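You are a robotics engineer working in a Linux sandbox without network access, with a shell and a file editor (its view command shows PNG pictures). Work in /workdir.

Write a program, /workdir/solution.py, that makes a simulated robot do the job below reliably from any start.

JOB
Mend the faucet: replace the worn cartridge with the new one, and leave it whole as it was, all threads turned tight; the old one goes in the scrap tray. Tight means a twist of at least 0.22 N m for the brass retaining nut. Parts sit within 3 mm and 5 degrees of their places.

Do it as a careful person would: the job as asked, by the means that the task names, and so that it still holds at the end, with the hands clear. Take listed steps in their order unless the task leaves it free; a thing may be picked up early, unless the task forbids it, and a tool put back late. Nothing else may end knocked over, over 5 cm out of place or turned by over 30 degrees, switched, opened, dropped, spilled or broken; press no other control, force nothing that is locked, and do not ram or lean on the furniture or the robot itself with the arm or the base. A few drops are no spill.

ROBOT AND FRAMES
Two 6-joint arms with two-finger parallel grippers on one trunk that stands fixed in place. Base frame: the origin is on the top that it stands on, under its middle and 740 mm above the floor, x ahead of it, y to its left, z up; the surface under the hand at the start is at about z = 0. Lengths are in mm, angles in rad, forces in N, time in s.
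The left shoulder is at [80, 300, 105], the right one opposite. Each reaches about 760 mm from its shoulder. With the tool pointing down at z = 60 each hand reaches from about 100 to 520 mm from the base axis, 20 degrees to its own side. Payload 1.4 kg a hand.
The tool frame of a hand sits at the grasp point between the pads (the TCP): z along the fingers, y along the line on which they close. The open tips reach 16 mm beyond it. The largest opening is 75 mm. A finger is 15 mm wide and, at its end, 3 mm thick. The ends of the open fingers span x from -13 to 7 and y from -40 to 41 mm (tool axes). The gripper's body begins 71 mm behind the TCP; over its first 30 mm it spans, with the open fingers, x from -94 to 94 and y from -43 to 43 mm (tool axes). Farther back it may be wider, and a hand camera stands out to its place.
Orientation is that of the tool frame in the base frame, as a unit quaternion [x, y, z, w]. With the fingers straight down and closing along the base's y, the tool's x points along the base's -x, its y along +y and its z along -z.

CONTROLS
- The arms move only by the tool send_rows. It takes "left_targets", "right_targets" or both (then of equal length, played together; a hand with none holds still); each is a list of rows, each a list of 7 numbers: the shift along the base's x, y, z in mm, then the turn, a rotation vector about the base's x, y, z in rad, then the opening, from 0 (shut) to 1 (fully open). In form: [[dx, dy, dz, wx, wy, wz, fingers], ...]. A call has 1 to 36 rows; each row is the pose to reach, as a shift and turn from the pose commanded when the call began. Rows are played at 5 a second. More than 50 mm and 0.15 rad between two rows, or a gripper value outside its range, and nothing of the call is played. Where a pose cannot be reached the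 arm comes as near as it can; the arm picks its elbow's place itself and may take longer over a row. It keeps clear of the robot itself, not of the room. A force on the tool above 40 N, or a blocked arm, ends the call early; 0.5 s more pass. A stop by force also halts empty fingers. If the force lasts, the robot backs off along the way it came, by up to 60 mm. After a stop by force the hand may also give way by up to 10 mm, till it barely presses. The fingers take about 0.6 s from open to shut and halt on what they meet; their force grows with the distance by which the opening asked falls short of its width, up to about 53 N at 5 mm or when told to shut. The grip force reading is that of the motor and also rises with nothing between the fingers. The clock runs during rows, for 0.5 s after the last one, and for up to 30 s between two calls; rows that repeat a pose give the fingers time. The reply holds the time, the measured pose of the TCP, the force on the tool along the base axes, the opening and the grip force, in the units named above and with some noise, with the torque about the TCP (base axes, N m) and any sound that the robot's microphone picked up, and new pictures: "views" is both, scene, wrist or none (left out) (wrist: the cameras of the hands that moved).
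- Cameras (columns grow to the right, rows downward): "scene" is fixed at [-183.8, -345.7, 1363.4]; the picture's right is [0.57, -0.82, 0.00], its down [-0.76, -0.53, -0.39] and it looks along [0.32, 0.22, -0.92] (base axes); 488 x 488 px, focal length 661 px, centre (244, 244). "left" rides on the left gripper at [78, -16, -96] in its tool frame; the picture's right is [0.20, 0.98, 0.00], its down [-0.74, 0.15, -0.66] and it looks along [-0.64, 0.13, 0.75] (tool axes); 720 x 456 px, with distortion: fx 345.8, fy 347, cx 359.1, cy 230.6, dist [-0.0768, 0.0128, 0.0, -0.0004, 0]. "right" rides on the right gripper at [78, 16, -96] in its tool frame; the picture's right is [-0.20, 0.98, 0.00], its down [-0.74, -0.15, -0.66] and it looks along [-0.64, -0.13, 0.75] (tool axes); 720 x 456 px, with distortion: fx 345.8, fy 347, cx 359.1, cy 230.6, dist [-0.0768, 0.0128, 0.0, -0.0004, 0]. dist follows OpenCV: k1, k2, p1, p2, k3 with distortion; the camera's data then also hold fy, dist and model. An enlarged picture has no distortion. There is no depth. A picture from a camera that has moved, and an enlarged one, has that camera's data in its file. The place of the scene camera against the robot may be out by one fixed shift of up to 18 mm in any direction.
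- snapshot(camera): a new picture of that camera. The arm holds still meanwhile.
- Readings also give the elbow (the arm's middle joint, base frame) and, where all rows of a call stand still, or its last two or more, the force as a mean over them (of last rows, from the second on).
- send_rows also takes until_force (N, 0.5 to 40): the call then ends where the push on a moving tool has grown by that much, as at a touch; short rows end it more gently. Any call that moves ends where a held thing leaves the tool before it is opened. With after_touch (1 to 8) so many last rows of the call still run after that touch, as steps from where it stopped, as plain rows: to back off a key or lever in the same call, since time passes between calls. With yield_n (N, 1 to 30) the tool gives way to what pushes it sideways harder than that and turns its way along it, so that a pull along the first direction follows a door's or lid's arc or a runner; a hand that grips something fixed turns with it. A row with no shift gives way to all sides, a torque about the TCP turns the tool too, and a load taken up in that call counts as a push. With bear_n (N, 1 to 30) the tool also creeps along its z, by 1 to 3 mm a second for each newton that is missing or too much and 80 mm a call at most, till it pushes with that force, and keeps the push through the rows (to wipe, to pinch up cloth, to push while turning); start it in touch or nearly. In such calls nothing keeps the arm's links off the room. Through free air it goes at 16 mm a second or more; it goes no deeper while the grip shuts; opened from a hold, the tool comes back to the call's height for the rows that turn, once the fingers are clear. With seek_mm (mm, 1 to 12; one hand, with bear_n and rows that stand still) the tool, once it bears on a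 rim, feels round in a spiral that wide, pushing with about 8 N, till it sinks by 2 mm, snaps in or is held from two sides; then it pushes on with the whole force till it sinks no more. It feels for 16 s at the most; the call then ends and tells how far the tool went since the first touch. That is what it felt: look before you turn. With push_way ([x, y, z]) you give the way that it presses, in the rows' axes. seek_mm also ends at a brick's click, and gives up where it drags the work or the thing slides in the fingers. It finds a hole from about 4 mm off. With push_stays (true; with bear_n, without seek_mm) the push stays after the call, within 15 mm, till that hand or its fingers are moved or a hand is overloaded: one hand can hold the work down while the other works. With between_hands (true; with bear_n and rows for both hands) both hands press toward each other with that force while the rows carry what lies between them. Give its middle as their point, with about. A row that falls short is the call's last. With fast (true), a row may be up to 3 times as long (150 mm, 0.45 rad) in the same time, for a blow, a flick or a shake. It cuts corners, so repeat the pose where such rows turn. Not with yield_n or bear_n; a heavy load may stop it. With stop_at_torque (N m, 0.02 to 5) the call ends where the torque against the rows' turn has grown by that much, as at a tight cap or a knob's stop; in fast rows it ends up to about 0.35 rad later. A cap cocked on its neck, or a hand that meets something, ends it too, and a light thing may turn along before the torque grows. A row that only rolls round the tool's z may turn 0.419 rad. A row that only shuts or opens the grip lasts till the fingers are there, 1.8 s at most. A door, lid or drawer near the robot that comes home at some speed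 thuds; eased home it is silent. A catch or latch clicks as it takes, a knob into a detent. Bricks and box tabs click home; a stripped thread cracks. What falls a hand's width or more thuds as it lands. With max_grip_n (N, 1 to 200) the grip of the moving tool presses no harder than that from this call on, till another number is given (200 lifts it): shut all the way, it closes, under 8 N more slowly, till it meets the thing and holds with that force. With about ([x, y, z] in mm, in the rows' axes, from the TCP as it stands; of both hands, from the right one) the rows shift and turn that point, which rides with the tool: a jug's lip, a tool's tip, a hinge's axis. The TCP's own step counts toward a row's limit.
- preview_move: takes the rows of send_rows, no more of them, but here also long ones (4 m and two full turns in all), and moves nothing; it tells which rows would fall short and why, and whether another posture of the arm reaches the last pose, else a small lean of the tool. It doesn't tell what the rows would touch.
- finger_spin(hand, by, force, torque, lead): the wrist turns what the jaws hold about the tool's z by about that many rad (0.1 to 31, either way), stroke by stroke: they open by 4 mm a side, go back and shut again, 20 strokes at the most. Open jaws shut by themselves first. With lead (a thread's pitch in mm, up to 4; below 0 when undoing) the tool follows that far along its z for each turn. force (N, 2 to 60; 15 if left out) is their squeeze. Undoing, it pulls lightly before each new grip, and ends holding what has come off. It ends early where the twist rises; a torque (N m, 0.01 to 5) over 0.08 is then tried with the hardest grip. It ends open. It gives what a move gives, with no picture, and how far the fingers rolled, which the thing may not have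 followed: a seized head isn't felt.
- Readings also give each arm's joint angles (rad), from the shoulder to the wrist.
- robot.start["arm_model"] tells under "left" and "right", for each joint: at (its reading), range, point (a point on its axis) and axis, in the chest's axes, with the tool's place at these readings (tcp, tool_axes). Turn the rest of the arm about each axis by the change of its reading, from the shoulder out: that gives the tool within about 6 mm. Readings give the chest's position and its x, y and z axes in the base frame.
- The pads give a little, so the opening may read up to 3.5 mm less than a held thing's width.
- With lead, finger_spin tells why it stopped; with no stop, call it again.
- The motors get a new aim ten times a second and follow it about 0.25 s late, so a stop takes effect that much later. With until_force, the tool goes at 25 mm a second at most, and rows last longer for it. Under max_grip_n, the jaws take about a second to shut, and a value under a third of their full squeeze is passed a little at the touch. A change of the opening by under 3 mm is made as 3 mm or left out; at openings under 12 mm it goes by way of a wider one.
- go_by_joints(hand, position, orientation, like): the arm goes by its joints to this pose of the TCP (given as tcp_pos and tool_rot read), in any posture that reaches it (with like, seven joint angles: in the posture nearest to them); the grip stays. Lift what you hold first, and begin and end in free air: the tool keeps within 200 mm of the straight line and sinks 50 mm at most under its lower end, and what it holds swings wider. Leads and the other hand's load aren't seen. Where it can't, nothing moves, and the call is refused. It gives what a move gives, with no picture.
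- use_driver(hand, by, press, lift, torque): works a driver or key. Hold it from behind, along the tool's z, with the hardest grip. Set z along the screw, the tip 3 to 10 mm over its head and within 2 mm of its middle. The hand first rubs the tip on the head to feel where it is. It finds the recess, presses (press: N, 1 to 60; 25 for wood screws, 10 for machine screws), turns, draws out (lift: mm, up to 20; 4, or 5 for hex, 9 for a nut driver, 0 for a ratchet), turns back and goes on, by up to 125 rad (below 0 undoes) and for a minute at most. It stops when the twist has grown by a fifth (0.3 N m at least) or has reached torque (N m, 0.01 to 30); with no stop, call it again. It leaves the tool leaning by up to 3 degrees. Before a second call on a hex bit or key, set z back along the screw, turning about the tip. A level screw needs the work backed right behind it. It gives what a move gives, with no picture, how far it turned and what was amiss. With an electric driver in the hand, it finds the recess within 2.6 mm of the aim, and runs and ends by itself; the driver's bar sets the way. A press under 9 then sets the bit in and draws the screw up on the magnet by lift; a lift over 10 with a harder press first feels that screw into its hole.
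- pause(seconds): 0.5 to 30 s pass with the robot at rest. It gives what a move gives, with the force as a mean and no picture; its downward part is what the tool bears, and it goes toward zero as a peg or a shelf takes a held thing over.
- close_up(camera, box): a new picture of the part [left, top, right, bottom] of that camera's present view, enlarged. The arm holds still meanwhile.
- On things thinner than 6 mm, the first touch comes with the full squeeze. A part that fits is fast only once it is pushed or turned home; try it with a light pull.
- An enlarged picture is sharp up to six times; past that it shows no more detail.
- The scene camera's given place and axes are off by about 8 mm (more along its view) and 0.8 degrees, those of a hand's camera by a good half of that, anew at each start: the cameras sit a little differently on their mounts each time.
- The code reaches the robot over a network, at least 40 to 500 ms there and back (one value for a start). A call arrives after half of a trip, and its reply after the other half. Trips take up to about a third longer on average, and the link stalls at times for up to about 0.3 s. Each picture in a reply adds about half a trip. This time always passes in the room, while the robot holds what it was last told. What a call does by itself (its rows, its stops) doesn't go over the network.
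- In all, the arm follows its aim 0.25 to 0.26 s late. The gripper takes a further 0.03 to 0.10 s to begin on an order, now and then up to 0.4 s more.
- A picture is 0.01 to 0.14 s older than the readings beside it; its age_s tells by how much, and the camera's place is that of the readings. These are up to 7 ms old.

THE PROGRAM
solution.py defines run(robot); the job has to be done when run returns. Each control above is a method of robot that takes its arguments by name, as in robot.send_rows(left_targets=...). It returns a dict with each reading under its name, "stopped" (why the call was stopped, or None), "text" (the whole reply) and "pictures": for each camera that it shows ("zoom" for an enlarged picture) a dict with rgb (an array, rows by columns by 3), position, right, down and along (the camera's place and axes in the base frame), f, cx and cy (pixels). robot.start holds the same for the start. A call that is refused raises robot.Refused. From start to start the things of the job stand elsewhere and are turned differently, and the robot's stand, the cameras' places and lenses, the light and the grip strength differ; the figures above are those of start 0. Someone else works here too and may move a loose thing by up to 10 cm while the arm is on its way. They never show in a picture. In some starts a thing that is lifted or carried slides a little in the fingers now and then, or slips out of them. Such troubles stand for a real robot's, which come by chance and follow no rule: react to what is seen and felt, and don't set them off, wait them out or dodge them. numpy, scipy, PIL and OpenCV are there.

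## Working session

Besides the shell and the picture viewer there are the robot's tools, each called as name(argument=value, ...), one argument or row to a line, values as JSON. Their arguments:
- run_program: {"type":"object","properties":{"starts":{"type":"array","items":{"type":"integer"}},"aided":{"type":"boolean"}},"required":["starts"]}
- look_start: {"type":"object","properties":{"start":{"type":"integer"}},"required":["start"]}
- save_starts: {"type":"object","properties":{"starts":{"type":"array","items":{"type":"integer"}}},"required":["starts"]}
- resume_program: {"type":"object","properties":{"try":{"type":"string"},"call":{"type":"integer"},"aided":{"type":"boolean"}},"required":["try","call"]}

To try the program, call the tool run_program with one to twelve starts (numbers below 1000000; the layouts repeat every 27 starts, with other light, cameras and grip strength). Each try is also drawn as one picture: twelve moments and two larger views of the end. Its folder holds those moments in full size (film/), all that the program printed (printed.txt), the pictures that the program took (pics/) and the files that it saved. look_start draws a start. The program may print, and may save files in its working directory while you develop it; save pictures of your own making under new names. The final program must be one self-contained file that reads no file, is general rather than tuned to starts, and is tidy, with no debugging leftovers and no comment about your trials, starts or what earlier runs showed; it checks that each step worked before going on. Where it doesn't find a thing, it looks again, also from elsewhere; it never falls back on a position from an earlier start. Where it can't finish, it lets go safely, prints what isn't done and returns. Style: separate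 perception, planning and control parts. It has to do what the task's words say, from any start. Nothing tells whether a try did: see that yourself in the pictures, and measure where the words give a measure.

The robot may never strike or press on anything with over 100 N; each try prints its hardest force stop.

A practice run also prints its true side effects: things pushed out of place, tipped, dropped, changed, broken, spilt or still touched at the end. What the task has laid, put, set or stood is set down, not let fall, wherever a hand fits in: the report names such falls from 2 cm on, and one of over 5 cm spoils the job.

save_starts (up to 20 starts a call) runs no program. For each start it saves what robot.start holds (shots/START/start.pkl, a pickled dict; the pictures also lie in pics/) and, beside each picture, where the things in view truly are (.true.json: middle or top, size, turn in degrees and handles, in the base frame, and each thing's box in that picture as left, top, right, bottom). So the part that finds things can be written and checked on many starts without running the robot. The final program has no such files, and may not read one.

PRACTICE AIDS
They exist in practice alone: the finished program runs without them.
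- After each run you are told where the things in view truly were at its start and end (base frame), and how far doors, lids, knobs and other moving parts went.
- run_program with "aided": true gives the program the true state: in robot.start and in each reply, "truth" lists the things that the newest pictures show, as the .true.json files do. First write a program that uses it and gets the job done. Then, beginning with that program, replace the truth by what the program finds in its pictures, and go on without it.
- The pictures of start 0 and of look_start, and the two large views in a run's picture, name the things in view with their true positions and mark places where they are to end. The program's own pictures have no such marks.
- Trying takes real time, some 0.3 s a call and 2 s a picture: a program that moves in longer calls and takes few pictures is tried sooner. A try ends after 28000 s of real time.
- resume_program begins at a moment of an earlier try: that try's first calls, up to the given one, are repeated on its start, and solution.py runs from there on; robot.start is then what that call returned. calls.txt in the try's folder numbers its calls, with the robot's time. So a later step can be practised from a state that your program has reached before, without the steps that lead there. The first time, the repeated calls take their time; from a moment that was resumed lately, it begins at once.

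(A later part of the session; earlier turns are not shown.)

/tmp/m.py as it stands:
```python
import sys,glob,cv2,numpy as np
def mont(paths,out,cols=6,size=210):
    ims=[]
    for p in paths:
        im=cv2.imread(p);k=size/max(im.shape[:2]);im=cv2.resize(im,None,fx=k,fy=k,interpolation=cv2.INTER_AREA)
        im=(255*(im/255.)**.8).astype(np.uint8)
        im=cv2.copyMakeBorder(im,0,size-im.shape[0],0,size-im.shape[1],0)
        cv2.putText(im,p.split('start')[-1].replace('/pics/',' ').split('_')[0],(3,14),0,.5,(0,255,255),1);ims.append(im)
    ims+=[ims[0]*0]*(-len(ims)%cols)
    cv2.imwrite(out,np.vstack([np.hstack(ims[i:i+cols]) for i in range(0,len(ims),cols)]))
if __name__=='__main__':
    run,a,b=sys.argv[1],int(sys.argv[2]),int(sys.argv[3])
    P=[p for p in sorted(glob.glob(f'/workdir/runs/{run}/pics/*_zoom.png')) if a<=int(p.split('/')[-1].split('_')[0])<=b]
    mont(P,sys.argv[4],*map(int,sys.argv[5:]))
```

run_program(
  starts=[124,125,126,127,128,129,130,131,132,133,134,135],
)

```text
start 124: the program ran to its end; ended at 664 s after 427 calls; force stops 0; side effects: none; picture: runs/045_start124/film.png
truly, at the start (base frame, mm): old kitchen faucet middle [217.0, 37.0, 64.0], turned -94.0 degrees; new cartridge middle [264.0, -145.0, 38.0], turned 135.0 degrees; chrome dome middle [172.0, -33.0, 129.0], turned -94.0 degrees; faucet lever middle [138.0, -30.0, 155.0], turned -94.0 degrees; faucet scrap top [314.0, 350.0, 4.0], turned -102.0 degrees; spare part board middle [342.0, -240.0, 8.0], turned -89.0 degrees; scrap tray middle [314.0, 350.0, 15.0], turned -102.0 degrees; leaflet middle [550.0, 52.0, 133.0], turned -92.0 degrees; work light cord middle [819.0, -336.0, 52.0]
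truly, at the end (base frame, mm): old kitchen faucet middle [217.0, 37.0, 64.0], turned -94.0 degrees; chrome dome middle [172.0, -33.0, 129.0], turned -94.0 degrees; faucet lever middle [138.0, -30.0, 155.0], turned -94.0 degrees; worn cartridge middle [310.0, 343.0, 42.0], turned -11.0 degrees; faucet scrap top [314.0, 350.0, 4.0], turned -102.0 degrees; scrap tray middle [314.0, 350.0, 15.0], turned -102.0 degrees; spare part board middle [342.0, -240.0, 8.0], turned -89.0 degrees
Done: stand the new cartridge up.
Done: take the lever off.
Done: take the dome off.
Done: unscrew the nut.
Done: take the worn cartridge out.
Done: put the new cartridge in.
Done: screw the nut on tight.
Done: put the dome on.
Done: put the lever on.
Done: see the worn cartridge in the tray.

start 125: the program ran to its end; ended at 656 s after 427 calls; force stops 0; side effects: none; picture: runs/045_start125/film.png
truly, at the start (base frame, mm): old kitchen faucet middle [230.0, -22.0, 64.0], turned -62.0 degrees; new cartridge middle [344.0, -240.0, 38.0], turned -125.0 degrees; chrome dome middle [229.0, -105.0, 129.0], turned -62.0 degrees; faucet lever middle [200.0, -121.0, 155.0], turned -62.0 degrees; faucet scrap top [279.0, 231.0, 4.0], turned -95.0 degrees; scrap tray middle [279.0, 231.0, 15.0], turned -95.0 degrees; spare part board middle [261.0, -291.0, 8.0], turned -89.0 degrees; leaflet middle [544.0, -55.0, 133.0], turned -91.0 degrees; work light cord middle [819.0, -436.0, 52.0]
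truly, at the end (base frame, mm): old kitchen faucet middle [230.0, -23.0, 64.0], turned -62.0 degrees; chrome dome middle [229.0, -105.0, 129.0], turned -61.0 degrees; faucet lever middle [200.0, -121.0, 155.0], turned -62.0 degrees; worn cartridge middle [272.0, 228.0, 42.0], turned -19.0 degrees; faucet scrap top [279.0, 231.0, 4.0], turned -95.0 degrees; spare part board middle [261.0, -291.0, 8.0], turned -89.0 degrees; scrap tray middle [279.0, 231.0, 15.0], turned -95.0 degrees
Done: stand the new cartridge up.
Done: take the lever off.
Done: take the dome off.
Done: unscrew the nut.
Done: take the worn cartridge out.
Done: put the new cartridge in.
Done: screw the nut on tight.
Done: put the dome on.
Done: put the lever on.
Done: see the worn cartridge in the tray.

start 126: the program ran to its end; ended at 855 s after 443 calls; force stops 0; side effects: none; picture: runs/045_start126/film.png
truly, at the start (base frame, mm): old kitchen faucet middle [213.0, 73.0, 64.0], turned -141.0 degrees; new cartridge middle [321.0, -342.0, 38.0], turned -115.0 degrees; chrome dome middle [132.0, 59.0, 129.0], turned -141.0 degrees; faucet lever middle [111.0, 85.0, 155.0], turned -141.0 degrees; faucet scrap top [334.0, 329.0, 4.0], turned -68.0 degrees; scrap tray middle [334.0, 329.0, 15.0], turned -68.0 degrees; spare part board middle [266.0, -227.0, 8.0], turned -63.0 degrees; leaflet middle [489.0, 16.0, 133.0], turned -88.0 degrees; work light cord middle [769.0, -386.0, 52.0]
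truly, at the end (base frame, mm): old kitchen faucet middle [213.0, 73.0, 64.0], turned -141.0 degrees; chrome dome middle [132.0, 59.0, 129.0], turned -142.0 degrees; faucet lever middle [110.0, 85.0, 155.0], turned -141.0 degrees; worn cartridge middle [322.0, 324.0, 42.0], turned -68.0 degrees; faucet scrap top [334.0, 329.0, 4.0], turned -68.0 degrees; scrap tray middle [334.0, 329.0, 15.0], turned -68.0 degrees; spare part board middle [266.0, -227.0, 8.0], turned -63.0 degrees
Done: stand the new cartridge up.
Done: take the lever off.
Done: take the dome off.
Done: unscrew the nut.
Done: take the worn cartridge out.
Done: put the new cartridge in.
Done: screw the nut on tight.
Done: put the dome on.
Done: put the lever on.
Done: see the worn cartridge in the tray.

start 127: the program ran to its end; ended at 738 s after 460 calls; force stops 0; side effects: none; picture: runs/045_start127/film.png
truly, at the start (base frame, mm): old kitchen faucet middle [256.0, 86.0, 64.0], turned -109.0 degrees; new cartridge middle [261.0, -173.0, 38.0], turned -122.0 degrees; chrome dome middle [194.0, 31.0, 129.0], turned -109.0 degrees; faucet lever middle [163.0, 42.0, 155.0], turned -109.0 degrees; spare part board middle [302.0, -272.0, 8.0], turned -96.0 degrees; scrap tray middle [278.0, 374.0, 15.0], turned -114.0 degrees; leaflet middle [552.0, 80.0, 133.0], turned -88.0 degrees; work light cord middle [819.0, -336.0, 52.0]
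truly, at the end (base frame, mm): old kitchen faucet middle [256.0, 86.0, 64.0], turned -109.0 degrees; chrome dome middle [194.0, 31.0, 129.0], turned -109.0 degrees; faucet lever middle [162.0, 42.0, 155.0], turned -109.0 degrees; worn cartridge middle [273.0, 369.0, 42.0], turned -24.0 degrees; faucet scrap top [278.0, 374.0, 4.0], turned -114.0 degrees; scrap tray middle [278.0, 374.0, 15.0], turned -114.0 degrees; spare part board middle [302.0, -272.0, 8.0], turned -96.0 degrees; leaflet middle [552.0, 80.0, 133.0], turned -88.0 degrees
Done: stand the new cartridge up.
Done: take the lever off.
Done: take the dome off.
Done: unscrew the nut.
Done: take the worn cartridge out.
Done: put the new cartridge in.
Done: screw the nut on tight.
Trouble: the dome is not where it was.
Done: put the dome on.
Done: put the lever on.
Done: see the worn cartridge in the tray.

start 128: the program ran to its end; ended at 700 s after 439 calls; force stops 0; side effects: none; picture: runs/045_start128/film.png
truly, at the start (base frame, mm): old kitchen faucet middle [231.0, -10.0, 64.0], turned -65.0 degrees; new cartridge middle [310.0, -289.0, 17.0], turned 180.0 degrees; chrome dome middle [226.0, -93.0, 129.0], turned -65.0 degrees; faucet lever middle [195.0, -107.0, 155.0], turned -65.0 degrees; faucet scrap top [319.0, 285.0, 4.0], turned -98.0 degrees; scrap tray middle [319.0, 285.0, 15.0], turned -98.0 degrees; spare part board middle [334.0, -398.0, 8.0], turned -93.0 degrees; leaflet middle [542.0, 15.0, 133.0], turned -86.0 degrees; work light cord middle [819.0, -436.0, 52.0]
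truly, at the end (base frame, mm): old kitchen faucet middle [231.0, -10.0, 64.0], turned -65.0 degrees; chrome dome middle [226.0, -93.0, 129.0], turned -65.0 degrees; faucet lever middle [195.0, -107.0, 155.0], turned -65.0 degrees; worn cartridge middle [314.0, 278.0, 42.0], turned -10.0 degrees; faucet scrap top [319.0, 285.0, 4.0], turned -98.0 degrees; spare part board middle [335.0, -398.0, 8.0], turned -93.0 degrees; scrap tray middle [319.0, 285.0, 15.0], turned -98.0 degrees
Done: stand the new cartridge up.
Done: take the lever off.
Done: take the dome off.
Done: unscrew the nut.
Done: take the worn cartridge out.
Done: put the new cartridge in.
Done: screw the nut on tight.
Done: put the dome on.
Done: put the lever on.
Done: see the worn cartridge in the tray.

start 129: the program ran to its end; ended at 709 s after 445 calls; force stops 0; side effects: none; picture: runs/045_start129/film.png
truly, at the start (base frame, mm): old kitchen faucet middle [274.0, 99.0, 64.0], turned -73.0 degrees; new cartridge middle [276.0, -134.0, 38.0], turned 91.0 degrees; chrome dome middle [257.0, 18.0, 129.0], turned -73.0 degrees; faucet lever middle [225.0, 8.0, 155.0], turned -73.0 degrees; scrap tray middle [275.0, 415.0, 15.0], turned -90.0 degrees; leaflet middle [510.0, 100.0, 133.0], turned -90.0 degrees; spare part board middle [210.0, -183.0, 8.0], turned -80.0 degrees; work light cord middle [769.0, -286.0, 52.0]
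truly, at the end (base frame, mm): old kitchen faucet middle [274.0, 99.0, 64.0], turned -73.0 degrees; chrome dome middle [257.0, 18.0, 129.0], turned -70.0 degrees; faucet lever middle [225.0, 8.0, 155.0], turned -73.0 degrees; worn cartridge middle [274.0, 405.0, 42.0], turned 11.0 degrees; faucet scrap top [275.0, 415.0, 4.0], turned -90.0 degrees; scrap tray middle [275.0, 415.0, 15.0], turned -90.0 degrees; spare part board middle [210.0, -183.0, 8.0], turned -80.0 degrees; leaflet middle [510.0, 100.0, 133.0], turned -90.0 degrees
Done: stand the new cartridge up.
Done: take the lever off.
Done: take the dome off.
Done: unscrew the nut.
Done: take the worn cartridge out.
Done: put the new cartridge in.
Done: screw the nut on tight.
Done: put the dome on.
Done: put the lever on.
Done: see the worn cartridge in the tray.

start 130: the program ran to its end; ended at 1247 s after 756 calls; force stops 0; side effects: none; picture: runs/045_start130/film.png
truly, at the start (base frame, mm): old kitchen faucet middle [208.0, 65.0, 64.0], turned -49.0 degrees; new cartridge middle [321.0, -239.0, 38.0], turned -116.0 degrees; chrome dome middle [225.0, -16.0, 129.0], turned -49.0 degrees; faucet lever middle [200.0, -38.0, 155.0], turned -49.0 degrees; faucet scrap top [329.0, 415.0, 4.0], turned -75.0 degrees; scrap tray middle [329.0, 415.0, 15.0], turned -75.0 degrees; spare part board middle [266.0, -153.0, 8.0], turned -90.0 degrees; leaflet middle [554.0, 115.0, 133.0], turned -89.0 degrees; work light plug middle [701.0, -344.0, -126.0], turned 90.0 degrees; work light cord middle [819.0, -236.0, 52.0]
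truly, at the end (base frame, mm): old kitchen faucet middle [208.0, 65.0, 64.0], turned -49.0 degrees; chrome dome middle [225.0, -16.0, 129.0], turned -48.0 degrees; faucet lever middle [200.0, -38.0, 155.0], turned -49.0 degrees; worn cartridge middle [330.0, 409.0, 42.0], turned 43.0 degrees; faucet scrap top [329.0, 415.0, 4.0], turned -75.0 degrees; scrap tray middle [329.0, 415.0, 15.0], turned -75.0 degrees; spare part board middle [266.0, -153.0, 8.0], turned -90.0 degrees; leaflet middle [554.0, 115.0, 133.0], turned -89.0 degrees
Done: stand the new cartridge up.
Done: take the lever off.
Done: take the dome off.
Done: unscrew the nut.
Done: take the worn cartridge out.
Trouble: the new cartridge is not to be seen on the faucet.
Trouble: the new cartridge is not to be seen on the faucet.
Trouble: the new cartridge is not to be seen on the faucet.
Trouble: the new cartridge is not down in its seat.
Done: put the new cartridge in.
Done: screw the nut on tight.
Done: put the dome on.
Done: put the lever on.
Done: see the worn cartridge in the tray.

start 131: the program ran to its end; ended at 1498 s after 848 calls; force stops 0; side effects: none; picture: runs/045_start131/film.png
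truly, at the start (base frame, mm): old kitchen faucet middle [227.0, -51.0, 64.0], turned -132.0 degrees; new cartridge middle [247.0, -396.0, 38.0], turned 161.0 degrees; chrome dome middle [148.0, -78.0, 129.0], turned -132.0 degrees; faucet lever middle [123.0, -55.0, 155.0], turned -132.0 degrees; faucet scrap top [354.0, 206.0, 4.0], turned -124.0 degrees; scrap tray middle [354.0, 206.0, 15.0], turned -124.0 degrees; spare part board middle [290.0, -351.0, 8.0], turned -112.0 degrees; leaflet middle [501.0, -130.0, 133.0], turned -91.0 degrees; work light cord middle [769.0, -486.0, 52.0]
truly, at the end (base frame, mm): old kitchen faucet middle [227.0, -51.0, 64.0], turned -132.0 degrees; new cartridge middle [147.0, -77.0, 120.0], turned -121.0 degrees; brass retaining nut middle [298.0, -470.0, 11.0], turned 178.0 degrees; chrome dome middle [213.0, -490.0, 14.0], turned 118.0 degrees; faucet lever middle [324.0, -206.0, 9.0], turned 132.0 degrees; worn cartridge middle [346.0, 206.0, 42.0], turned -76.0 degrees; faucet scrap top [354.0, 206.0, 4.0], turned -124.0 degrees; spare part board middle [290.0, -351.0, 8.0], turned -112.0 degrees; scrap tray middle [354.0, 206.0, 15.0], turned -124.0 degrees; leaflet middle [501.0, -130.0, 133.0], turned -91.0 degrees
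Done: stand the new cartridge up.
Done: take the lever off.
Done: take the dome off.
Done: unscrew the nut.
Done: take the worn cartridge out.
Trouble: the new cartridge is not to be seen on the faucet.
Trouble: the new cartridge is not to be seen on the faucet.
Trouble: the new cartridge is not to be seen on the faucet.
Trouble: the new cartridge is not to be seen on the faucet.
Trouble: the new cartridge is not to be seen on the faucet.
Trouble: the new cartridge is not to be seen on the faucet.
Trouble: the new cartridge is not to be seen on the faucet.
Trouble: the new cartridge is not to be seen on the faucet.
Trouble: the new cartridge is not to be seen on the faucet.
Trouble: the new cartridge is not to be seen on the faucet.
Stopped: the new cartridge is not to be seen on the faucet. Not done: put the new cartridge in, screw the nut on tight, put the dome on, put the lever on, see the worn cartridge in the tray.

start 132: the program ran to its end; ended at 673 s after 429 calls; force stops 0; side effects: none; picture: runs/045_start132/film.png
truly, at the start (base frame, mm): old kitchen faucet middle [222.0, -89.0, 64.0], turned -90.0 degrees; new cartridge middle [368.0, -309.0, 38.0], turned 40.0 degrees; chrome dome middle [182.0, -162.0, 129.0], turned -90.0 degrees; faucet lever middle [148.0, -162.0, 155.0], turned -90.0 degrees; faucet scrap top [298.0, 219.0, 4.0], turned -51.0 degrees; scrap tray middle [298.0, 219.0, 15.0], turned -51.0 degrees; spare part board middle [258.0, -385.0, 8.0], turned -101.0 degrees; leaflet middle [543.0, -64.0, 133.0], turned -89.0 degrees; work light cord middle [819.0, -436.0, 52.0]
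truly, at the end (base frame, mm): old kitchen faucet middle [221.0, -89.0, 64.0], turned -90.0 degrees; chrome dome middle [182.0, -162.0, 129.0], turned -90.0 degrees; faucet lever middle [148.0, -162.0, 155.0], turned -89.0 degrees; worn cartridge middle [295.0, 213.0, 42.0], turned -36.0 degrees; faucet scrap top [298.0, 219.0, 4.0], turned -51.0 degrees; spare part board middle [258.0, -385.0, 8.0], turned -101.0 degrees; scrap tray middle [298.0, 219.0, 15.0], turned -51.0 degrees
Done: stand the new cartridge up.
Done: take the lever off.
Done: take the dome off.
Done: unscrew the nut.
Done: take the worn cartridge out.
Done: put the new cartridge in.
Done: screw the nut on tight.
Done: put the dome on.
Done: put the lever on.
Done: see the worn cartridge in the tray.

start 133: the program ran to its end; ended at 805 s after 510 calls; force stops 0; side effects: none; picture: runs/045_start133/film.png
truly, at the start (base frame, mm): old kitchen faucet middle [212.0, -27.0, 64.0], turned -96.0 degrees; new cartridge middle [285.0, -442.0, 38.0], turned 9.0 degrees; chrome dome middle [164.0, -95.0, 129.0], turned -96.0 degrees; faucet lever middle [131.0, -91.0, 155.0], turned -96.0 degrees; faucet scrap top [386.0, 213.0, 4.0], turned -118.0 degrees; scrap tray middle [386.0, 213.0, 15.0], turned -118.0 degrees; spare part board middle [292.0, -370.0, 8.0], turned -106.0 degrees; leaflet middle [545.0, -163.0, 133.0], turned -91.0 degrees; work light cord middle [819.0, -436.0, 52.0]
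truly, at the end (base frame, mm): old kitchen faucet middle [212.0, -27.0, 64.0], turned -96.0 degrees; chrome dome middle [164.0, -95.0, 129.0], turned -96.0 degrees; faucet lever middle [131.0, -91.0, 155.0], turned -96.0 degrees; worn cartridge middle [384.0, 204.0, 42.0], turned -28.0 degrees; faucet scrap top [387.0, 213.0, 4.0], turned -118.0 degrees; spare part board middle [292.0, -370.0, 8.0], turned -106.0 degrees; scrap tray middle [387.0, 213.0, 15.0], turned -118.0 degrees; leaflet middle [545.0, -163.0, 133.0], turned -91.0 degrees
Done: stand the new cartridge up.
Done: take the lever off.
Done: take the dome off.
Done: unscrew the nut.
Done: take the worn cartridge out.
Trouble: a part slipped from the fingers.
Done: put the new cartridge in.
Done: screw the nut on tight.
Done: put the dome on.
Done: put the lever on.
Done: see the worn cartridge in the tray.

start 134: the program ran to its end; ended at 705 s after 456 calls; force stops 0; side effects: none; picture: runs/045_start134/film.png
truly, at the start (base frame, mm): old kitchen faucet middle [336.0, -65.0, 64.0], turned -83.0 degrees; new cartridge middle [378.0, -305.0, 50.0], turned 112.0 degrees; chrome dome middle [304.0, -141.0, 129.0], turned -83.0 degrees; faucet lever middle [271.0, -145.0, 155.0], turned -83.0 degrees; faucet scrap top [257.0, 296.0, 4.0], turned -110.0 degrees; spare part board middle [389.0, -272.0, 8.0], turned -115.0 degrees; scrap tray middle [257.0, 296.0, 15.0], turned -110.0 degrees; leaflet middle [560.0, 50.0, 133.0], turned -90.0 degrees; work light cord middle [819.0, -336.0, 52.0]
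truly, at the end (base frame, mm): old kitchen faucet middle [336.0, -65.0, 64.0], turned -83.0 degrees; chrome dome middle [304.0, -141.0, 129.0], turned -84.0 degrees; faucet lever middle [271.0, -145.0, 155.0], turned -83.0 degrees; worn cartridge middle [252.0, 292.0, 42.0], turned -64.0 degrees; faucet scrap top [257.0, 296.0, 4.0], turned -110.0 degrees; scrap tray middle [257.0, 296.0, 15.0], turned -110.0 degrees; spare part board middle [389.0, -272.0, 8.0], turned -115.0 degrees
Done: stand the new cartridge up.
Done: take the lever off.
Done: take the dome off.
Trouble: a part slipped from the fingers.
Done: unscrew the nut.
Done: take the worn cartridge out.
Done: put the new cartridge in.
Trouble: a part slipped from the fingers.
Done: screw the nut on tight.
Done: put the dome on.
Done: put the lever on.
Done: see the worn cartridge in the tray.

start 135: the program ran to its end; ended at 835 s after 444 calls; force stops 0; side effects: none; picture: runs/045_start135/film.png
truly, at the start (base frame, mm): old kitchen faucet middle [222.0, -81.0, 64.0], turned -83.0 degrees; new cartridge middle [321.0, -406.0, 38.0], turned -43.0 degrees; chrome dome middle [191.0, -158.0, 129.0], turned -83.0 degrees; faucet lever middle [158.0, -162.0, 155.0], turned -83.0 degrees; faucet scrap top [295.0, 271.0, 4.0], turned -125.0 degrees; scrap tray middle [295.0, 271.0, 15.0], turned -125.0 degrees; spare part board middle [281.0, -294.0, 8.0], turned -99.0 degrees; leaflet middle [551.0, 87.0, 133.0], turned -89.0 degrees; work light cord middle [819.0, -386.0, 52.0]
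truly, at the end (base frame, mm): old kitchen faucet middle [222.0, -81.0, 64.0], turned -83.0 degrees; chrome dome middle [191.0, -158.0, 129.0], turned -85.0 degrees; faucet lever middle [158.0, -162.0, 155.0], turned -84.0 degrees; worn cartridge middle [300.0, 261.0, 42.0], turned 10.0 degrees; faucet scrap top [295.0, 271.0, 4.0], turned -125.0 degrees; spare part board middle [281.0, -294.0, 8.0], turned -99.0 degrees; scrap tray middle [295.0, 271.0, 15.0], turned -125.0 degrees; leaflet middle [551.0, 87.0, 133.0], turned -89.0 degrees
Done: stand the new cartridge up.
Done: take the lever off.
Done: take the dome off.
Done: unscrew the nut.
Done: take the worn cartridge out.
Done: put the new cartridge in.
Done: screw the nut on tight.
Done: put the dome on.
Done: put the lever on.
Done: see the worn cartridge in the tray.
```

```bash
cd /workdir && ls runs/045_start131/pics | grep zoom.png | tr '\n' ' ' | sed 's/_zoom.png//g'; python3 /tmp/m.py 045_start131 255 480 /workdir/v.png 6 260; python3 - <<'E'
import cv2,numpy as np
im=cv2.imread('/workdir/v.png');n=im.shape[0]//260;cv2.imwrite('/workdir/v.png',np.vstack([im[i*260:i*260+170] for i in range(n)]))
E
```

```text
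085 089 094 097 106 115 119 123 129 137 141 144 204 213 220 223 232 242 249 252 259 263 266 270 273 276 279 282 285 292 297 300 330 334 362 367 370 400 404 431 436 440 469 473 500 506 509 538 542 569 574 577 606 611 637 643 646 675 679 706 711 714 743 747 773 778 782 810 814 841 846 849 878 882 909 
```

View /workdir/v.png

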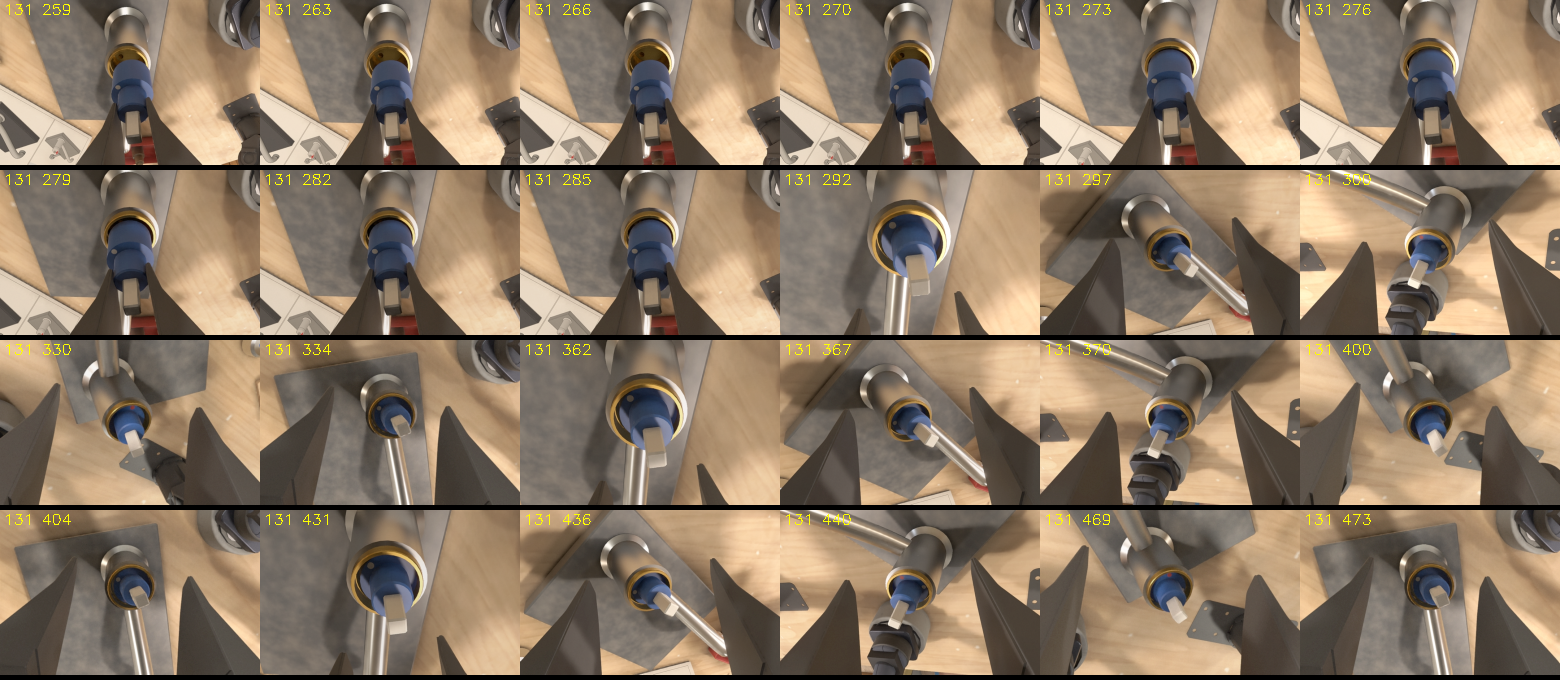

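```bash
cd /workdir && cat src/b_core.py; sed -n 1,199p src/d_find.py
```

```text
# ============================================================================
# Perception: cameras, solid models and fitting them to the edges in pictures
# ============================================================================

class View:
    """A picture with its camera, whose pose may be corrected."""

    def __init__(self, picture):
        self.rgb = np.asarray(picture["rgb"], np.uint8)
        self.given = self.pose = frame(picture["position"], [picture[k] for k in ("right", "down", "along")])
        self.focal = np.array([picture["f"], picture.get("fy", picture["f"])], float)
        self.centre = np.array([picture["cx"], picture["cy"]], float)
        self.dist = np.array(picture.get("dist", np.zeros(5)), float)
        self.size = np.array(self.rgb.shape[1::-1])
        self.log = np.log(cv2.GaussianBlur(self.rgb.astype(np.float32), (0, 0), 0.8) + 25)
        self.fields = {}

    @property
    def eye(self):
        return place(self.pose)

    def project(self, points):
        local = (np.asarray(points, float) - self.eye) @ self.pose[:3, :3]
        x, y = np.moveaxis(local[..., :2] / np.maximum(local[..., 2:], 1e-3), -1, 0)
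        k1, k2, p1, p2, k3 = self.dist
        r = np.minimum(x * x + y * y, 3.0)
        gain = 1 + r * (k1 + r * (k2 + r * k3))
        bent = [x * gain + 2 * p1 * x * y + p2 * (r + 2 * x * x),
                y * gain + 2 * p2 * x * y + p1 * (r + 2 * y * y)]
        return np.stack(bent, -1) * self.focal + self.centre

    def ray(self, pixel):
        matrix = np.diag([*self.focal, 1.0])
        matrix[:2, 2] = self.centre
        flat = cv2.undistortPoints(np.array([[pixel]], float), matrix, self.dist)[0, 0]
        return self.pose[:3, :3] @ [*flat, 1.0]

    def at_height(self, pixel, z):
        ray = self.ray(pixel)
        return self.eye + ray * (z - self.eye[2]) / min(ray[2], -1e-3)

    def pixels_per_mm(self, point):
        return self.focal[0] / max((point - self.eye) @ self.pose[:3, 2], 20.0)

    def shows(self, pixels, border=2):
        return np.all((pixels > border) & (pixels < self.size - 1 - border), axis=-1)

    def outline(self, points, tangents):
        """Pixels and unit normals of edge points."""
        pixels = self.project(points)
        along = unit(self.project(points + 0.1 * tangents) - pixels)
        return pixels, np.c_[-along[:, 1], along[:, 0]]

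    def edge_field(self, blur):
        """Edge directions as doubled angles, near unit length on any clear edge."""
        if blur not in self.fields:
            gx, gy = (cv2.Sobel(self.log, -1, *d, scale=1 / 8) for d in ((1, 0), (0, 1)))
            field = np.dstack([(gx * gx - gy * gy).sum(2), (2 * gx * gy).sum(2)])
            field /= (gx * gx + gy * gy).sum(2)[..., None] + 0.05 ** 2
            self.fields[blur] = cv2.GaussianBlur(field, (0, 0), blur)
        return self.fields[blur]

    def edges_across(self, pixels, normals, reach):
        """Offsets and clearness (0 to 1) of the edges on a line across each point."""
        steps = np.arange(-reach - 2, reach + 3, dtype=float)
        line = pixels[:, None] + steps[:, None] * normals[:, None]
        side = 1.5 * np.c_[normals[:, 1], -normals[:, 0]][:, None]
        strips = [sample(self.log, line + k * side) for k in (-1, 0, 1)]
        mean = sum(strips) / 3
        slope = np.linalg.norm(mean[:, 2:] - mean[:, :-2], axis=2) / 2
        slant = np.linalg.norm(strips[2] - strips[0], axis=2)[:, 2:-2] / 3
        before, here, after = slope[:, :-2], slope[:, 1:-1], slope[:, 2:]
        peak = (here > before) & (here >= after)
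        offsets = steps[2:-2] + peak * 0.5 * (after - before) / np.maximum(2 * here - before - after, 1e-9)
        return offsets, peak * here ** 2 / (here ** 2 + 6 * slant ** 2 + 0.035 ** 2)


def sample(image, pixels):
    return cv2.remap(image, pixels.astype(np.float32), None, cv2.INTER_LINEAR,
                     borderMode=cv2.BORDER_REPLICATE)


def segment_points(a, b, spacing):
    a, b = np.asarray(a, float), np.asarray(b, float)
    count = max(1, int(np.linalg.norm(b - a) / spacing))
    points = a + (np.arange(count)[:, None] + 0.5) / count * (b - a)
    return np.c_[points, np.tile(unit(b - a), (count, 1))]


class Block:
    """A convex solid with the straight edges that are worth looking for."""

    def __init__(self, corners, lines=(), spacing=2.0):
        self.corners = np.asarray(corners, float)
        self.middle = self.corners.mean(0)
        self.planes = np.unique(ConvexHull(self.corners).equations.round(6), axis=0)
        self.marks = np.vstack([np.zeros((0, 6))] + [segment_points(a, b, spacing) for a, b in lines])

    @classmethod
    def between(cls, bottom, top, spacing=2.0):
        """The solid between two polygons, with all its edges."""
        bottom, top = np.asarray(bottom, float), np.asarray(top, float)
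        lines = [*zip(bottom, np.roll(bottom, 1, 0)), *zip(top, np.roll(top, 1, 0)), *zip(bottom, top)]
        return cls(np.vstack([bottom, top]), lines, spacing)

    @classmethod
    def prism(cls, polygon, low, high, spacing=2.0):
        return cls.between([(x, y, low) for x, y in polygon], [(x, y, high) for x, y in polygon], spacing)

    def edges(self, eye):
        return self.marks

    def crossing(self, points, eye):
        """Where the lines from the points to the eye enter and leave, as shares."""
        start = points @ self.planes[:, :3].T + self.planes[:, 3] + 0.3
        rate = (eye - points) @ self.planes[:, :3].T
        share = -start / np.where(rate == 0, 1e-9, rate)
        return np.where(rate < 0, share, 0).max(1).clip(0), np.where(rate >= 0, share, 1).min(1).clip(None, 1)

    def hides(self, points, eye):
        enter, leave = self.crossing(points, eye)
        return enter < leave

    def distance(self, points):
        return (points @ self.planes[:, :3].T + self.planes[:, 3]).max(-1)


class Lathe:
    """A solid of revolution. Its profile of (r, z) runs counterclockwise; a corner
    given as (r, z, True) shows as a ring."""

    CELL = 0.2

    def __init__(self, profile, pose=HOME, spacing=2.0):
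        self.pose, self.back = pose, inverse(pose)
        corners = np.array([corner[:2] for corner in profile], float)
        self.low = np.array([0, corners[:, 1].min()]) - 1
        self.radius, self.top = corners.max(0)
        cells = (corners - self.low) / self.CELL
        section = np.zeros((cells.max(0)[::-1] + 6).astype(int), np.uint8)
        cv2.fillPoly(section, [cells.round().astype(np.int32)], 1)
        section[:, :5] = section[:, 5:6]
        self.section = cv2.erode(section, np.ones((4, 4), np.uint8)) > 0
        self.box = Block.prism(rectangle(2 * self.radius + 1, 2 * self.radius + 1), self.low[1], self.top + 1)
        self.middle = carry(pose, self.box.middle)
        self.rings = np.vstack([np.zeros((0, 6))] + [ring(*c[:2], spacing) for c in profile if len(c) > 2])
        walls = [segment_points([*a, 0], [*b, 0], spacing) for a, b in zip(corners, corners[1:]) if b[1] > a[1]]
        self.walls = np.vstack([np.zeros((0, 6))] + walls)

    def edges(self, eye):
        eye = carry(self.back, eye)
        r, z, _, dr, dz, _ = self.walls.T
        cosine = (dz * r + dr * (eye[2] - z)) / (dz * np.hypot(*eye[:2]) + 1e-9)
        marks = [self.rings]
        for sign in (1, -1):
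            angle = bearing(eye) + sign * np.arccos(cosine.clip(-1, 1))
            c, s = np.cos(angle), np.sin(angle)
            points = np.c_[r * c, r * s, z]
            tangents = unit(np.cross(np.c_[dz * c, dz * s, -dr], eye - points))
            marks.append(np.c_[points, tangents][np.abs(cosine) < 1])
        return carry_marks(self.pose, np.vstack(marks))

    def hides(self, points, eye):
        points, eye = carry(self.back, points), carry(self.back, eye)
        enter, leave = self.box.crossing(points, eye)
        hidden = enter < leave
        shares = np.linspace(enter[hidden], leave[hidden], 40).T[..., None]
        path = points[hidden, None] + shares * (eye - points[hidden, None])
        column = ((np.hypot(path[..., 0], path[..., 1]) - self.low[0]) / self.CELL + 1).astype(int)
        row = ((path[..., 2] - self.low[1]) / self.CELL + 1).astype(int)
        rows, columns = self.section.shape
        hidden[hidden] = self.section[row.clip(0, rows - 1), column.clip(0, columns - 1)].any(1)
        return hidden

    def distance(self, points):
        x, y, z = carry(self.back, points).T
        return np.max([np.hypot(x, y) - self.radius, self.low[1] - z, z - self.top], 0)


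def rectangle(width, length, chamfer=0.0, middle=(0, 0)):
    x, y = width / 2, length / 2
    corners = [(x, y - chamfer), (x - chamfer, y), (chamfer - x, y), (-x, y - chamfer)]
    corners = np.array(corners if chamfer else corners[::2])
    return np.vstack([corners, -corners]) + middle


def ring(radius, z, spacing):
    angle = np.linspace(0, 2 * np.pi, max(8, int(2 * np.pi * radius / spacing)), endpoint=False)
    c, s = np.cos(angle), np.sin(angle)
    return np.c_[radius * c, radius * s, z + 0 * c, -s, c, 0 * c]


def middle_of(solids):
    """The point on the z axis that is level with the solids' middles."""
    return Z * np.mean([solid.middle[2] for solid in solids])


def carry_marks(pose, marks):
    return np.c_[carry(pose, marks[:, :3]), marks[:, 3:] @ pose[:3, :3].T]


def hidden_by(bodies, points, eye):
    """Which points the bodies, given as (solids, pose), hide from the eye."""
    hidden = np.zeros(len(points), bool)
    for solids, pose in bodies:
        back = inverse(pose)
        local, local_eye = carry(back, points), carry(back, eye)
        for solid in solids:
            hidden[~hidden] = solid.hides(local[~hidden], local_eye)
    return hidden


def visible_marks(solids, pose, eye, others=()):
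    """Edge points and tangents of the solids, in their own frame, that the eye sees."""
    marks = np.vstack([solid.edges(carry(inverse(pose), eye)) for solid in solids])
    return marks[~hidden_by([(solids, pose), *others], carry(pose, marks[:, :3]), eye)]


def best_shift(view, marks, reach, depth):
    """Slide the edge points by up to `reach` in x and y and `depth` along the line of sight.
    Returns how well they best meet the picture's edges, and that shift."""
    marks = marks[view.shows(view.project(marks[:, :3]))]
    if len(marks) < 20:
        return -1.0, np.zeros(3)
    marks = marks[::len(marks) // 250 + 1]
    points, middle = marks[:, :3], marks[:, :3].mean(0)
    pixels, normals = view.outline(points, marks[:, 3:])
    scale = view.pixels_per_mm(middle)
    stride = max(2, round(reach * scale / 14))
    across, along = (np.arange(-round(far / step), round(far / step) + 1) * step
                     for far, step in ((reach, stride / scale), (depth, max(4.0, 3 * stride / scale))))
    shifts = np.stack(np.meshgrid(across, across, along), -1).reshape(-1, 3) @ [X, Y, unit(middle - view.eye)]
    slopes = np.stack([view.project(points + axis) - pixels for axis in (X, Y, Z)]).astype(np.float32)
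    field = sample(view.edge_field(0.6 * stride), pixels + np.tensordot(shifts.astype(np.float32), slopes, 1))
    nx, ny = normals.T
    scores = (field[..., 0] @ (nx * nx - ny * ny) + field[..., 1] @ (2 * nx * ny)) / max(len(points), 60)
    return scores.max(), shifts[scores.argmax()]


def refine(solids, pose, views, expected, spread, others=(), widths=(3.0, 2.0, 1.4, 1.0, 0.7)):
    """Fit the pose to the edges in the views, which share one eye.

    The pose is held near `expected` by `spread`: three lengths along the base's axes and three
    angles about its own. Returns the pose and the share of the outline that was found.
    """
    axes = np.eye(6)
    axes[3:, 3:] = expected[:3, :3]
    stiffness = axes @ np.diag(1 / np.square(spread)) @ axes.T
    pivot = shift(middle_of(solids))
    found = np.zeros(0)
    for width in widths:
        local = visible_marks(solids, pose, views[0].eye, others)
        for _ in range(3):
            marks = carry_marks(pose, local)
            normal, pull = stiffness.copy(), stiffness @ difference(expected @ pivot, pose @ pivot)
            found = np.zeros(0)
            for view in views:
                jacobian, offset, weight, blur = edge_pull(view, marks, place(pose @ pivot), width)
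                normal += (jacobian.T * weight) @ jacobian / (3 * blur) ** 2
                pull += (jacobian.T * weight) @ offset / (3 * blur) ** 2
                found = np.r_[found, weight]
            pose = moved(pose @ pivot, np.linalg.solve(normal, pull)) @ inverse(pivot)
    return pose, found.sum() / max(len(found), 60)


def edge_pull(view, marks, origin, width):
    """For each edge point in the view: how a move of the body shifts it across its edge,
    how far off the picture's edge lies, and how surely there is one."""
    blur = width * np.sqrt(view.focal[0] / 346)
    pixels, normals = view.outline(marks[:, :3], marks[:, 3:])
    keep = view.shows(pixels, 4)
    points, pixels, normals = marks[keep, :3], pixels[keep], normals[keep]
    if not keep.any():
        return np.zeros((0, 6)), np.zeros(0), np.zeros(0), blur
    offsets, clearness = view.edges_across(pixels, normals, int(3 * blur + 1))
    likelihood = clearness * np.exp(-0.5 * (offsets / blur) ** 2)
    total = likelihood.sum(1)
    slopes = np.stack([((view.project(points + 0.1 * axis) - pixels) * normals).sum(1) / 0.1
                       for axis in (X, Y, Z)], 1)
    offset = (likelihood * offsets).sum(1) / (total + 1e-9)
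    return np.c_[slopes, np.cross(points - origin, slopes)], offset, 1.25 * total / (total + 0.25), blur


def locate(solids, guesses, views, reach, depth, spread, others=(), tries=3):
    """Search round each guessed pose and refine the likeliest: (pose, share of outline found)."""
    ranked = []
    for guess in guesses:
        marks = carry_marks(guess, visible_marks(solids, guess, views[0].eye, others))
        score, step = best_shift(views[0], marks, reach, depth)
        ranked.append((score, shift(step) @ guess, guess))
    ranked.sort(key=lambda entry: -entry[0])
    return best_of([refine(solids, pose, views, guess, spread, others) for _, pose, guess in ranked[:tries]])


def best_of(fits):
    return max(fits, key=lambda fit: fit[1])


# ----------------------------------------------------------------------------
# Finding things with the hand cameras
# ----------------------------------------------------------------------------

ROUGH = [25, 25, 12, 0.06, 0.06, 0.08]
# Colours: redness and blueness against the table's, and how far a pixel may be from that.
CHROME, BRASS, BLUE, BROWN = (-0.13, 0.18, 0.19), (0.09, -0.36, 0.2), (-0.38, 0.56, 0.33), (0.06, -0.02, 0.13)
CELL = 4.0
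GRID = np.stack(np.meshgrid(np.arange(-60, 560, CELL), np.arange(-660, 660, CELL), 0.0), -1)[:, :, 0]


class HandCamera:
    """Where a camera sits on its hand: as given, and as its view of the fingers shows."""

    def __init__(self, chain, picture, tool):
        self.chain = chain
        self.given = self.mount = inverse(tool) @ View(picture).given
        self.table_colour = np.zeros(2)

    def calibrate(self, sights):
        views = [sight.pictures[0] for sight in sights]
        for view in views:
            view.pose = self.given
        pose, share = locate(fingers(sights[0].opening), [HOME], views, 16, 16, [10] * 3 + [0.007] * 3)
        if share < 0.5:
            raise Trouble("a hand's camera does not show its fingers")
        self.mount = inverse(pose) @ self.given
        near = (GRID[..., 0] > 120) & (GRID[..., 0] < 400) & (np.abs(GRID[..., 1] - self.chain.base[1]) < 180)
        self.table_colour = np.array([np.nanmedian([sight.from_above(chroma(sight.pictures[0])[..., k], 0)[near]
                                                    for sight in sights]) for k in (0, 1)])


class Sight:
    """What a hand's camera sees from one posture: a wide picture, and perhaps a close one."""

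    LOAD = Block.prism(rectangle(70, 40), -30, 65)      # the room that a held part may take up

    def __init__(self, camera, picture, opening, loaded=False):
        self.camera, self.opening, self.loaded, self.pictures = camera, opening, loaded, [View(picture)]
        self.joints = camera.chain.fold(self.pictures[0].given @ inverse(camera.given))

    @property
    def tool(self):
        return self.camera.chain.pose_at(self.joints)

    @property
    def views(self):
        """The pictures, placed by all that is known of the arm by now."""
        fix = self.tool @ self.camera.mount @ inverse(self.pictures[0].given)
        for view in self.pictures:
            view.pose = fix @ view.given
        return self.pictures

    @property
    def hand(self):
        return [*fingers(self.opening), HOUSING], self.tool

    @property
    def middle(self):
        """The point of the table in the middle of what the fingers leave free."""
        view = self.views[0]
        return view.at_height(view.size * (0.5, 0.25), 0)

    def open_pixels(self):
        """Mask of the wide picture without the gripper."""
        view = self.views[0]
        mask = np.ones(view.rgb.shape[:2], np.uint8)
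        for solid in fingers(self.opening) + [self.LOAD] * self.loaded:
            outline = cv2.convexHull(view.project(carry(self.tool, solid.corners)).astype(np.int32))
            cv2.fillConvexPoly(mask, outline, 0)
        mask[int(0.75 * len(mask)):] = 0
        return cv2.erode(mask, np.ones((21, 21), np.uint8))

    def from_above(self, image, height):
        """An image of the wide picture's size, laid on the grid at this height; NaN where unseen."""
        view = self.views[0]
        pixels = view.project(GRID + Z * height)
        steep = unit(view.eye - GRID)[..., 2] > 0.5
        seen = view.shows(pixels) & steep & (sample(self.open_pixels(), pixels) > 0)
        return np.where(seen, sample(image.astype(np.float32), pixels), np.nan)

    def shows(self, point):
        view = self.views[0]
        return view.shows(view.project(point)) and not hidden_by([([HOUSING], self.tool)], point[None], view.eye)[0]

    def tint(self):
        """Redness and blueness of the wide picture, against the table's colour."""
        return chroma(self.pictures[0]) - self.camera.table_colour

    def coloured(self, colour):
        return np.linalg.norm(self.tint() - colour[:2], axis=2) < colour[2]

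    def colour_share(self, colour, solids, pose, others):
        """How much of what the wide picture shows of the solids has this colour."""
        view = self.views[0]
        pixels = view.project(carry(pose, visible_marks(solids, pose, view.eye, [self.hand, *others])[:, :3]))
        inside = np.zeros(view.rgb.shape[:2], np.uint8)
        if len(pixels):
            cv2.fillConvexPoly(inside, cv2.convexHull(pixels.astype(np.int32)), 1)
        return inside[self.coloured(colour)].sum() / max(inside.sum(), 50)

    def locate(self, solids, guesses, reach, depth, spread, others=(), tries=3):
        return locate(solids, guesses, self.views, reach, depth, spread, [self.hand, *others], tries)


def chroma(view):
    return view.log[..., ::2] - view.log[..., 1:2]


def mean_of(maps, unseen):
    seen = np.isfinite(maps).sum(0)
    return np.where(seen > 0, np.nansum(maps, 0) / np.maximum(seen, 1), unseen)


def grid_pose(row, column, yaw):
    return shift(GRID[row, column]) @ turn(Z * yaw)


def match_rectangle(evidence, width, length):
    """Middle and yaw of the rectangle that best fits a grid of evidence from -1 to 1."""
    offsets = np.stack(np.meshgrid(*[np.arange(-180, 181, CELL)] * 2, 0.0), -1)[:, :, 0]
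    best = (-np.inf, None)
    for yaw in np.arange(0, 180, 5) * DEG:
        beyond = (np.abs(carry(turn(-Z * yaw), offsets)[..., :2]) - (width / 2, length / 2)).max(-1)
        kernel = np.select([beyond < 0, beyond < 20], [1.0, -1.0])
        score = cv2.filter2D(evidence, -1, kernel, borderType=cv2.BORDER_CONSTANT)
        if score.max() > best[0]:
            best = score.max(), grid_pose(*np.unravel_index(score.argmax(), score.shape), yaw)
    return best[1]


def dark_and_grey(sight):
    view = sight.pictures[0]
    light = view.log[..., 0]
    bright = np.percentile(light[sight.open_pixels() > 0], 90)
    return (light < bright - 0.45) & (sight.tint() @ (-1, 1) > 0.17)


def find_faucet(sights, solids):
    """The faucet, found by its dark slab: (pose, share of outline found, sight)."""
    slabs = [2 * sight.from_above(dark_and_grey(sight), 30) - 1 for sight in sights]
    middle = match_rectangle(mean_of(slabs, -0.3), 240, 180)
    fits = [(None, 0.0, None)]
    for yaws in ((0, 180), (90, 270), (20, 200, -20, 160), (70, 250, 110, 290)):
        for slab in turns_of(middle, np.array(yaws) * DEG):
            guesses = [pose @ shift(-SLAB.middle * (1, 1, 0)) for pose in turns_of(slab, np.arange(-8, 9, 4) * DEG)]
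            fits += [(*sight.locate(solids, guesses, 48, 24, ROUGH, tries=4), sight)
                     for sight in sights if sight.shows(carry(guesses[2], Z * 100))]
        if best_of(fits)[1] > 0.6:
            break
    return best_of(fits)


def find_tray(sights):
    """The pose of the red tray, or None."""
    red = mean_of([2 * sight.from_above(sight.tint() @ (1, 0.5) > 0.28, 20) - 1 for sight in sights], 0.0)
    tray = match_rectangle(red, 110, 150)
    inside = np.all(np.abs(carry(inverse(tray), GRID)[..., :2]) < (50, 70), -1)
    return tray if np.mean(red[inside]) > 0.4 else None


def coloured_cells(sight, colour):
    return sight.from_above(sight.coloured(colour), 0) > 0.5


def changed_cells(sight, earlier):
    """The grid cells that look different than in an earlier sight from the same posture."""
    now, then = (np.dstack([each.from_above(each.pictures[0].log[..., k], 0) for k in range(3)])
                 for each in (sight, earlier))
    now -= np.nanmedian(now - then, axis=(0, 1))
    above = now - cv2.dilate(np.nan_to_num(then, nan=np.inf), None)
    below = cv2.erode(np.nan_to_num(then, nan=-np.inf), None) - now
    return np.maximum(above, below).max(2) > 0.14


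def spots_in(cells):
    """The middles of part-sized patches of grid cells."""
    density, spots = cv2.GaussianBlur(cells.astype(np.float32), (0, 0), 10 / CELL), []
    while density.max() > 0.25:
        spots.append(GRID[np.unravel_index(density.argmax(), density.shape)])
        density[np.linalg.norm(GRID - spots[-1], axis=2) < 36] = 0
    return spots


def busy_pixels(sight):
    """Long sharp edges, and colours other than the table's."""
    view = sight.pictures[0]
    smooth = cv2.GaussianBlur(view.log.mean(2), (0, 0), 0.7)
    slopes = [(1500 * cv2.Sobel(smooth, -1, *d, scale=1 / 8)).astype(np.int16) for d in ((1, 0), (0, 1))]
    _, labels, stats, _ = cv2.connectedComponentsWithStats(cv2.Canny(*slopes, 28, 60, L2gradient=True))
    edges = (labels > 0) & (stats[:, 2:4].max(1) > 18)[labels]
    return cv2.dilate((edges | (np.linalg.norm(sight.tint(), axis=2) > 0.22)).astype(np.uint8), np.ones((15, 15)))


def clutter(sights):
    """The grid cells that are not bare table, or that none of the sights shows."""
    return mean_of([sight.from_above(busy_pixels(sight), 5) for sight in sights], 1.0) > 0.55
```

save_starts(
  starts=[112,113,114,115,116,117,118,119,120,121,122,123,124,125,126,127,128,129,130,131],
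)

```text
shots/112: start.pkl, pics/000_scene.true.json, pics/000_right.true.json, pics/000_left.true.json
shots/113: start.pkl, pics/000_scene.true.json, pics/000_right.true.json, pics/000_left.true.json
shots/114: start.pkl, pics/000_scene.true.json, pics/000_right.true.json, pics/000_left.true.json
shots/115: start.pkl, pics/000_scene.true.json, pics/000_right.true.json, pics/000_left.true.json
shots/116: start.pkl, pics/000_scene.true.json, pics/000_right.true.json, pics/000_left.true.json
shots/117: start.pkl, pics/000_scene.true.json, pics/000_right.true.json, pics/000_left.true.json
shots/118: start.pkl, pics/000_scene.true.json, pics/000_right.true.json, pics/000_left.true.json
shots/119: start.pkl, pics/000_scene.true.json, pics/000_right.true.json, pics/000_left.true.json
shots/120: start.pkl, pics/000_scene.true.json, pics/000_right.true.json, pics/000_left.true.json
shots/121: start.pkl, pics/000_scene.true.json, pics/000_right.true.json, pics/000_left.true.json
shots/122: start.pkl, pics/000_scene.true.json, pics/000_right.true.json, pics/000_left.true.json
shots/123: start.pkl, pics/000_scene.true.json, pics/000_right.true.json, pics/000_left.true.json
shots/124: start.pkl, pics/000_scene.true.json, pics/000_right.true.json, pics/000_left.true.json
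shots/125: start.pkl, pics/000_scene.true.json, pics/000_right.true.json, pics/000_left.true.json
shots/126: start.pkl, pics/000_scene.true.json, pics/000_right.true.json, pics/000_left.true.json
shots/127: start.pkl, pics/000_scene.true.json, pics/000_right.true.json, pics/000_left.true.json
shots/128: start.pkl, pics/000_scene.true.json, pics/000_right.true.json, pics/000_left.true.json
shots/129: start.pkl, pics/000_scene.true.json, pics/000_right.true.json, pics/000_left.true.json
shots/130: start.pkl, pics/000_scene.true.json, pics/000_right.true.json, pics/000_left.true.json
shots/131: start.pkl, pics/000_scene.true.json, pics/000_right.true.json, pics/000_left.true.json
```

```bash
cd /workdir && cat runs/045_start131/pics/292_zoom.json | head -50; ls runs/045_start131/pics | grep -v json | tr '\n' ' ' | sed 's/.png//g' | cut -c1-1500; sed -n 255,285p runs/045_start131/calls.txt; tail -5 dev/lib.py
```

```text
{"position": [104.3, -161.6, 281.7], "right": [-0.8116, 0.584, 0.0141], "down": [0.4128, 0.5563, 0.7211], "along": [0.4134, 0.5912, -0.6926], "f": 833.8, "cx": 373.6, "cy": 463.6, "age_s": 0.118}000_left 000_right 000_scene 006_right 009_right 011_right 013_right 016_right 018_right 020_right 022_right 025_right 028_right 036_left 039_left 041_left 043_left 046_left 048_left 050_left 053_left 055_left 058_left 065_left 068_left 075_right 077_right 080_right 084_right 085_zoom 088_right 089_zoom 093_right 094_zoom 096_right 097_zoom 105_right 106_zoom 114_right 115_zoom 118_right 119_zoom 122_right 123_zoom 128_right 129_zoom 136_right 137_zoom 140_right 141_zoom 143_right 144_zoom 203_right 204_zoom 212_right 213_zoom 219_left 220_zoom 222_left 223_zoom 229_left 231_left 232_zoom 241_left 242_zoom 248_right 249_zoom 251_right 252_zoom 258_right 259_zoom 262_right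 263_zoom 265_right 266_zoom 269_right 270_zoom 272_right 273_zoom 275_right 276_zoom 278_right 279_zoom 281_right 282_zoom 284_right 285_zoom 291_right 292_zoom 296_right 297_zoom 299_right 300_zoom 303_right 305_right 307_right 309_right 311_right 313_right 315_right 317_right 319_right 322_right 329_left 330_zoom 333_left 334_zoom 337_left 339_left 341_left 343_left 345_left 347_left 349_left 351_left 353_left 356_left 361_right 362_zoom 366_right 367_zoom 369_right 370_zoom 373_right 375_right 377_right 379_right 381_right 383_right 385_right 387_right 389_right 391_right 399_left 400_zoom 403_left 404_zoom 406_left 408_left 410_left 413_left 415_left 417_left 419_left 421_left 423_left 425_left 430_right 431_zoom 435_right 436_zoom 439_right 440_zoom 442_right 444_right 446_right 448_right 450_right 452_
255 415.1 s preview_move
256 418.0 s send_rows
257 418.2 s snapshot
258 418.4 s close_up
259 424.5 s send_rows
260 424.6 s snapshot
261 424.8 s close_up
262 439.0 s send_rows
263 439.1 s snapshot
264 440.7 s send_rows
265 440.8 s snapshot
266 447.0 s send_rows
267 447.1 s snapshot
268 453.5 s send_rows
269 453.6 s snapshot
270 455.3 s send_rows
271 455.4 s snapshot
272 456.9 s send_rows
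273 457.1 s snapshot
274 458.6 s send_rows
275 458.8 s snapshot
276 460.3 s send_rows
277 460.4 s snapshot
278 461.9 s send_rows
279 462.1 s snapshot
280 467.2 s send_rows
281 467.3 s snapshot
282 469.7 s send_rows
283 470.0 s preview_move
284 470.1 s preview_move
285 471.4 s send_rows
    """call number -> picture file"""
    L=pickle.load(open(f'/workdir/runs/{run}/log.pkl','rb'))
    ns=[n for n,name,_ in L['calls'] if name in('snapshot','close_up')]
    fs=[f for f in sorted(glob.glob(f'/workdir/runs/{run}/pics/*.png'),key=lambda f:int(os.path.basename(f).split('_')[0])) if not os.path.basename(f).startswith('000')]
    return dict(zip(ns[::-1],fs[::-1])),L
```

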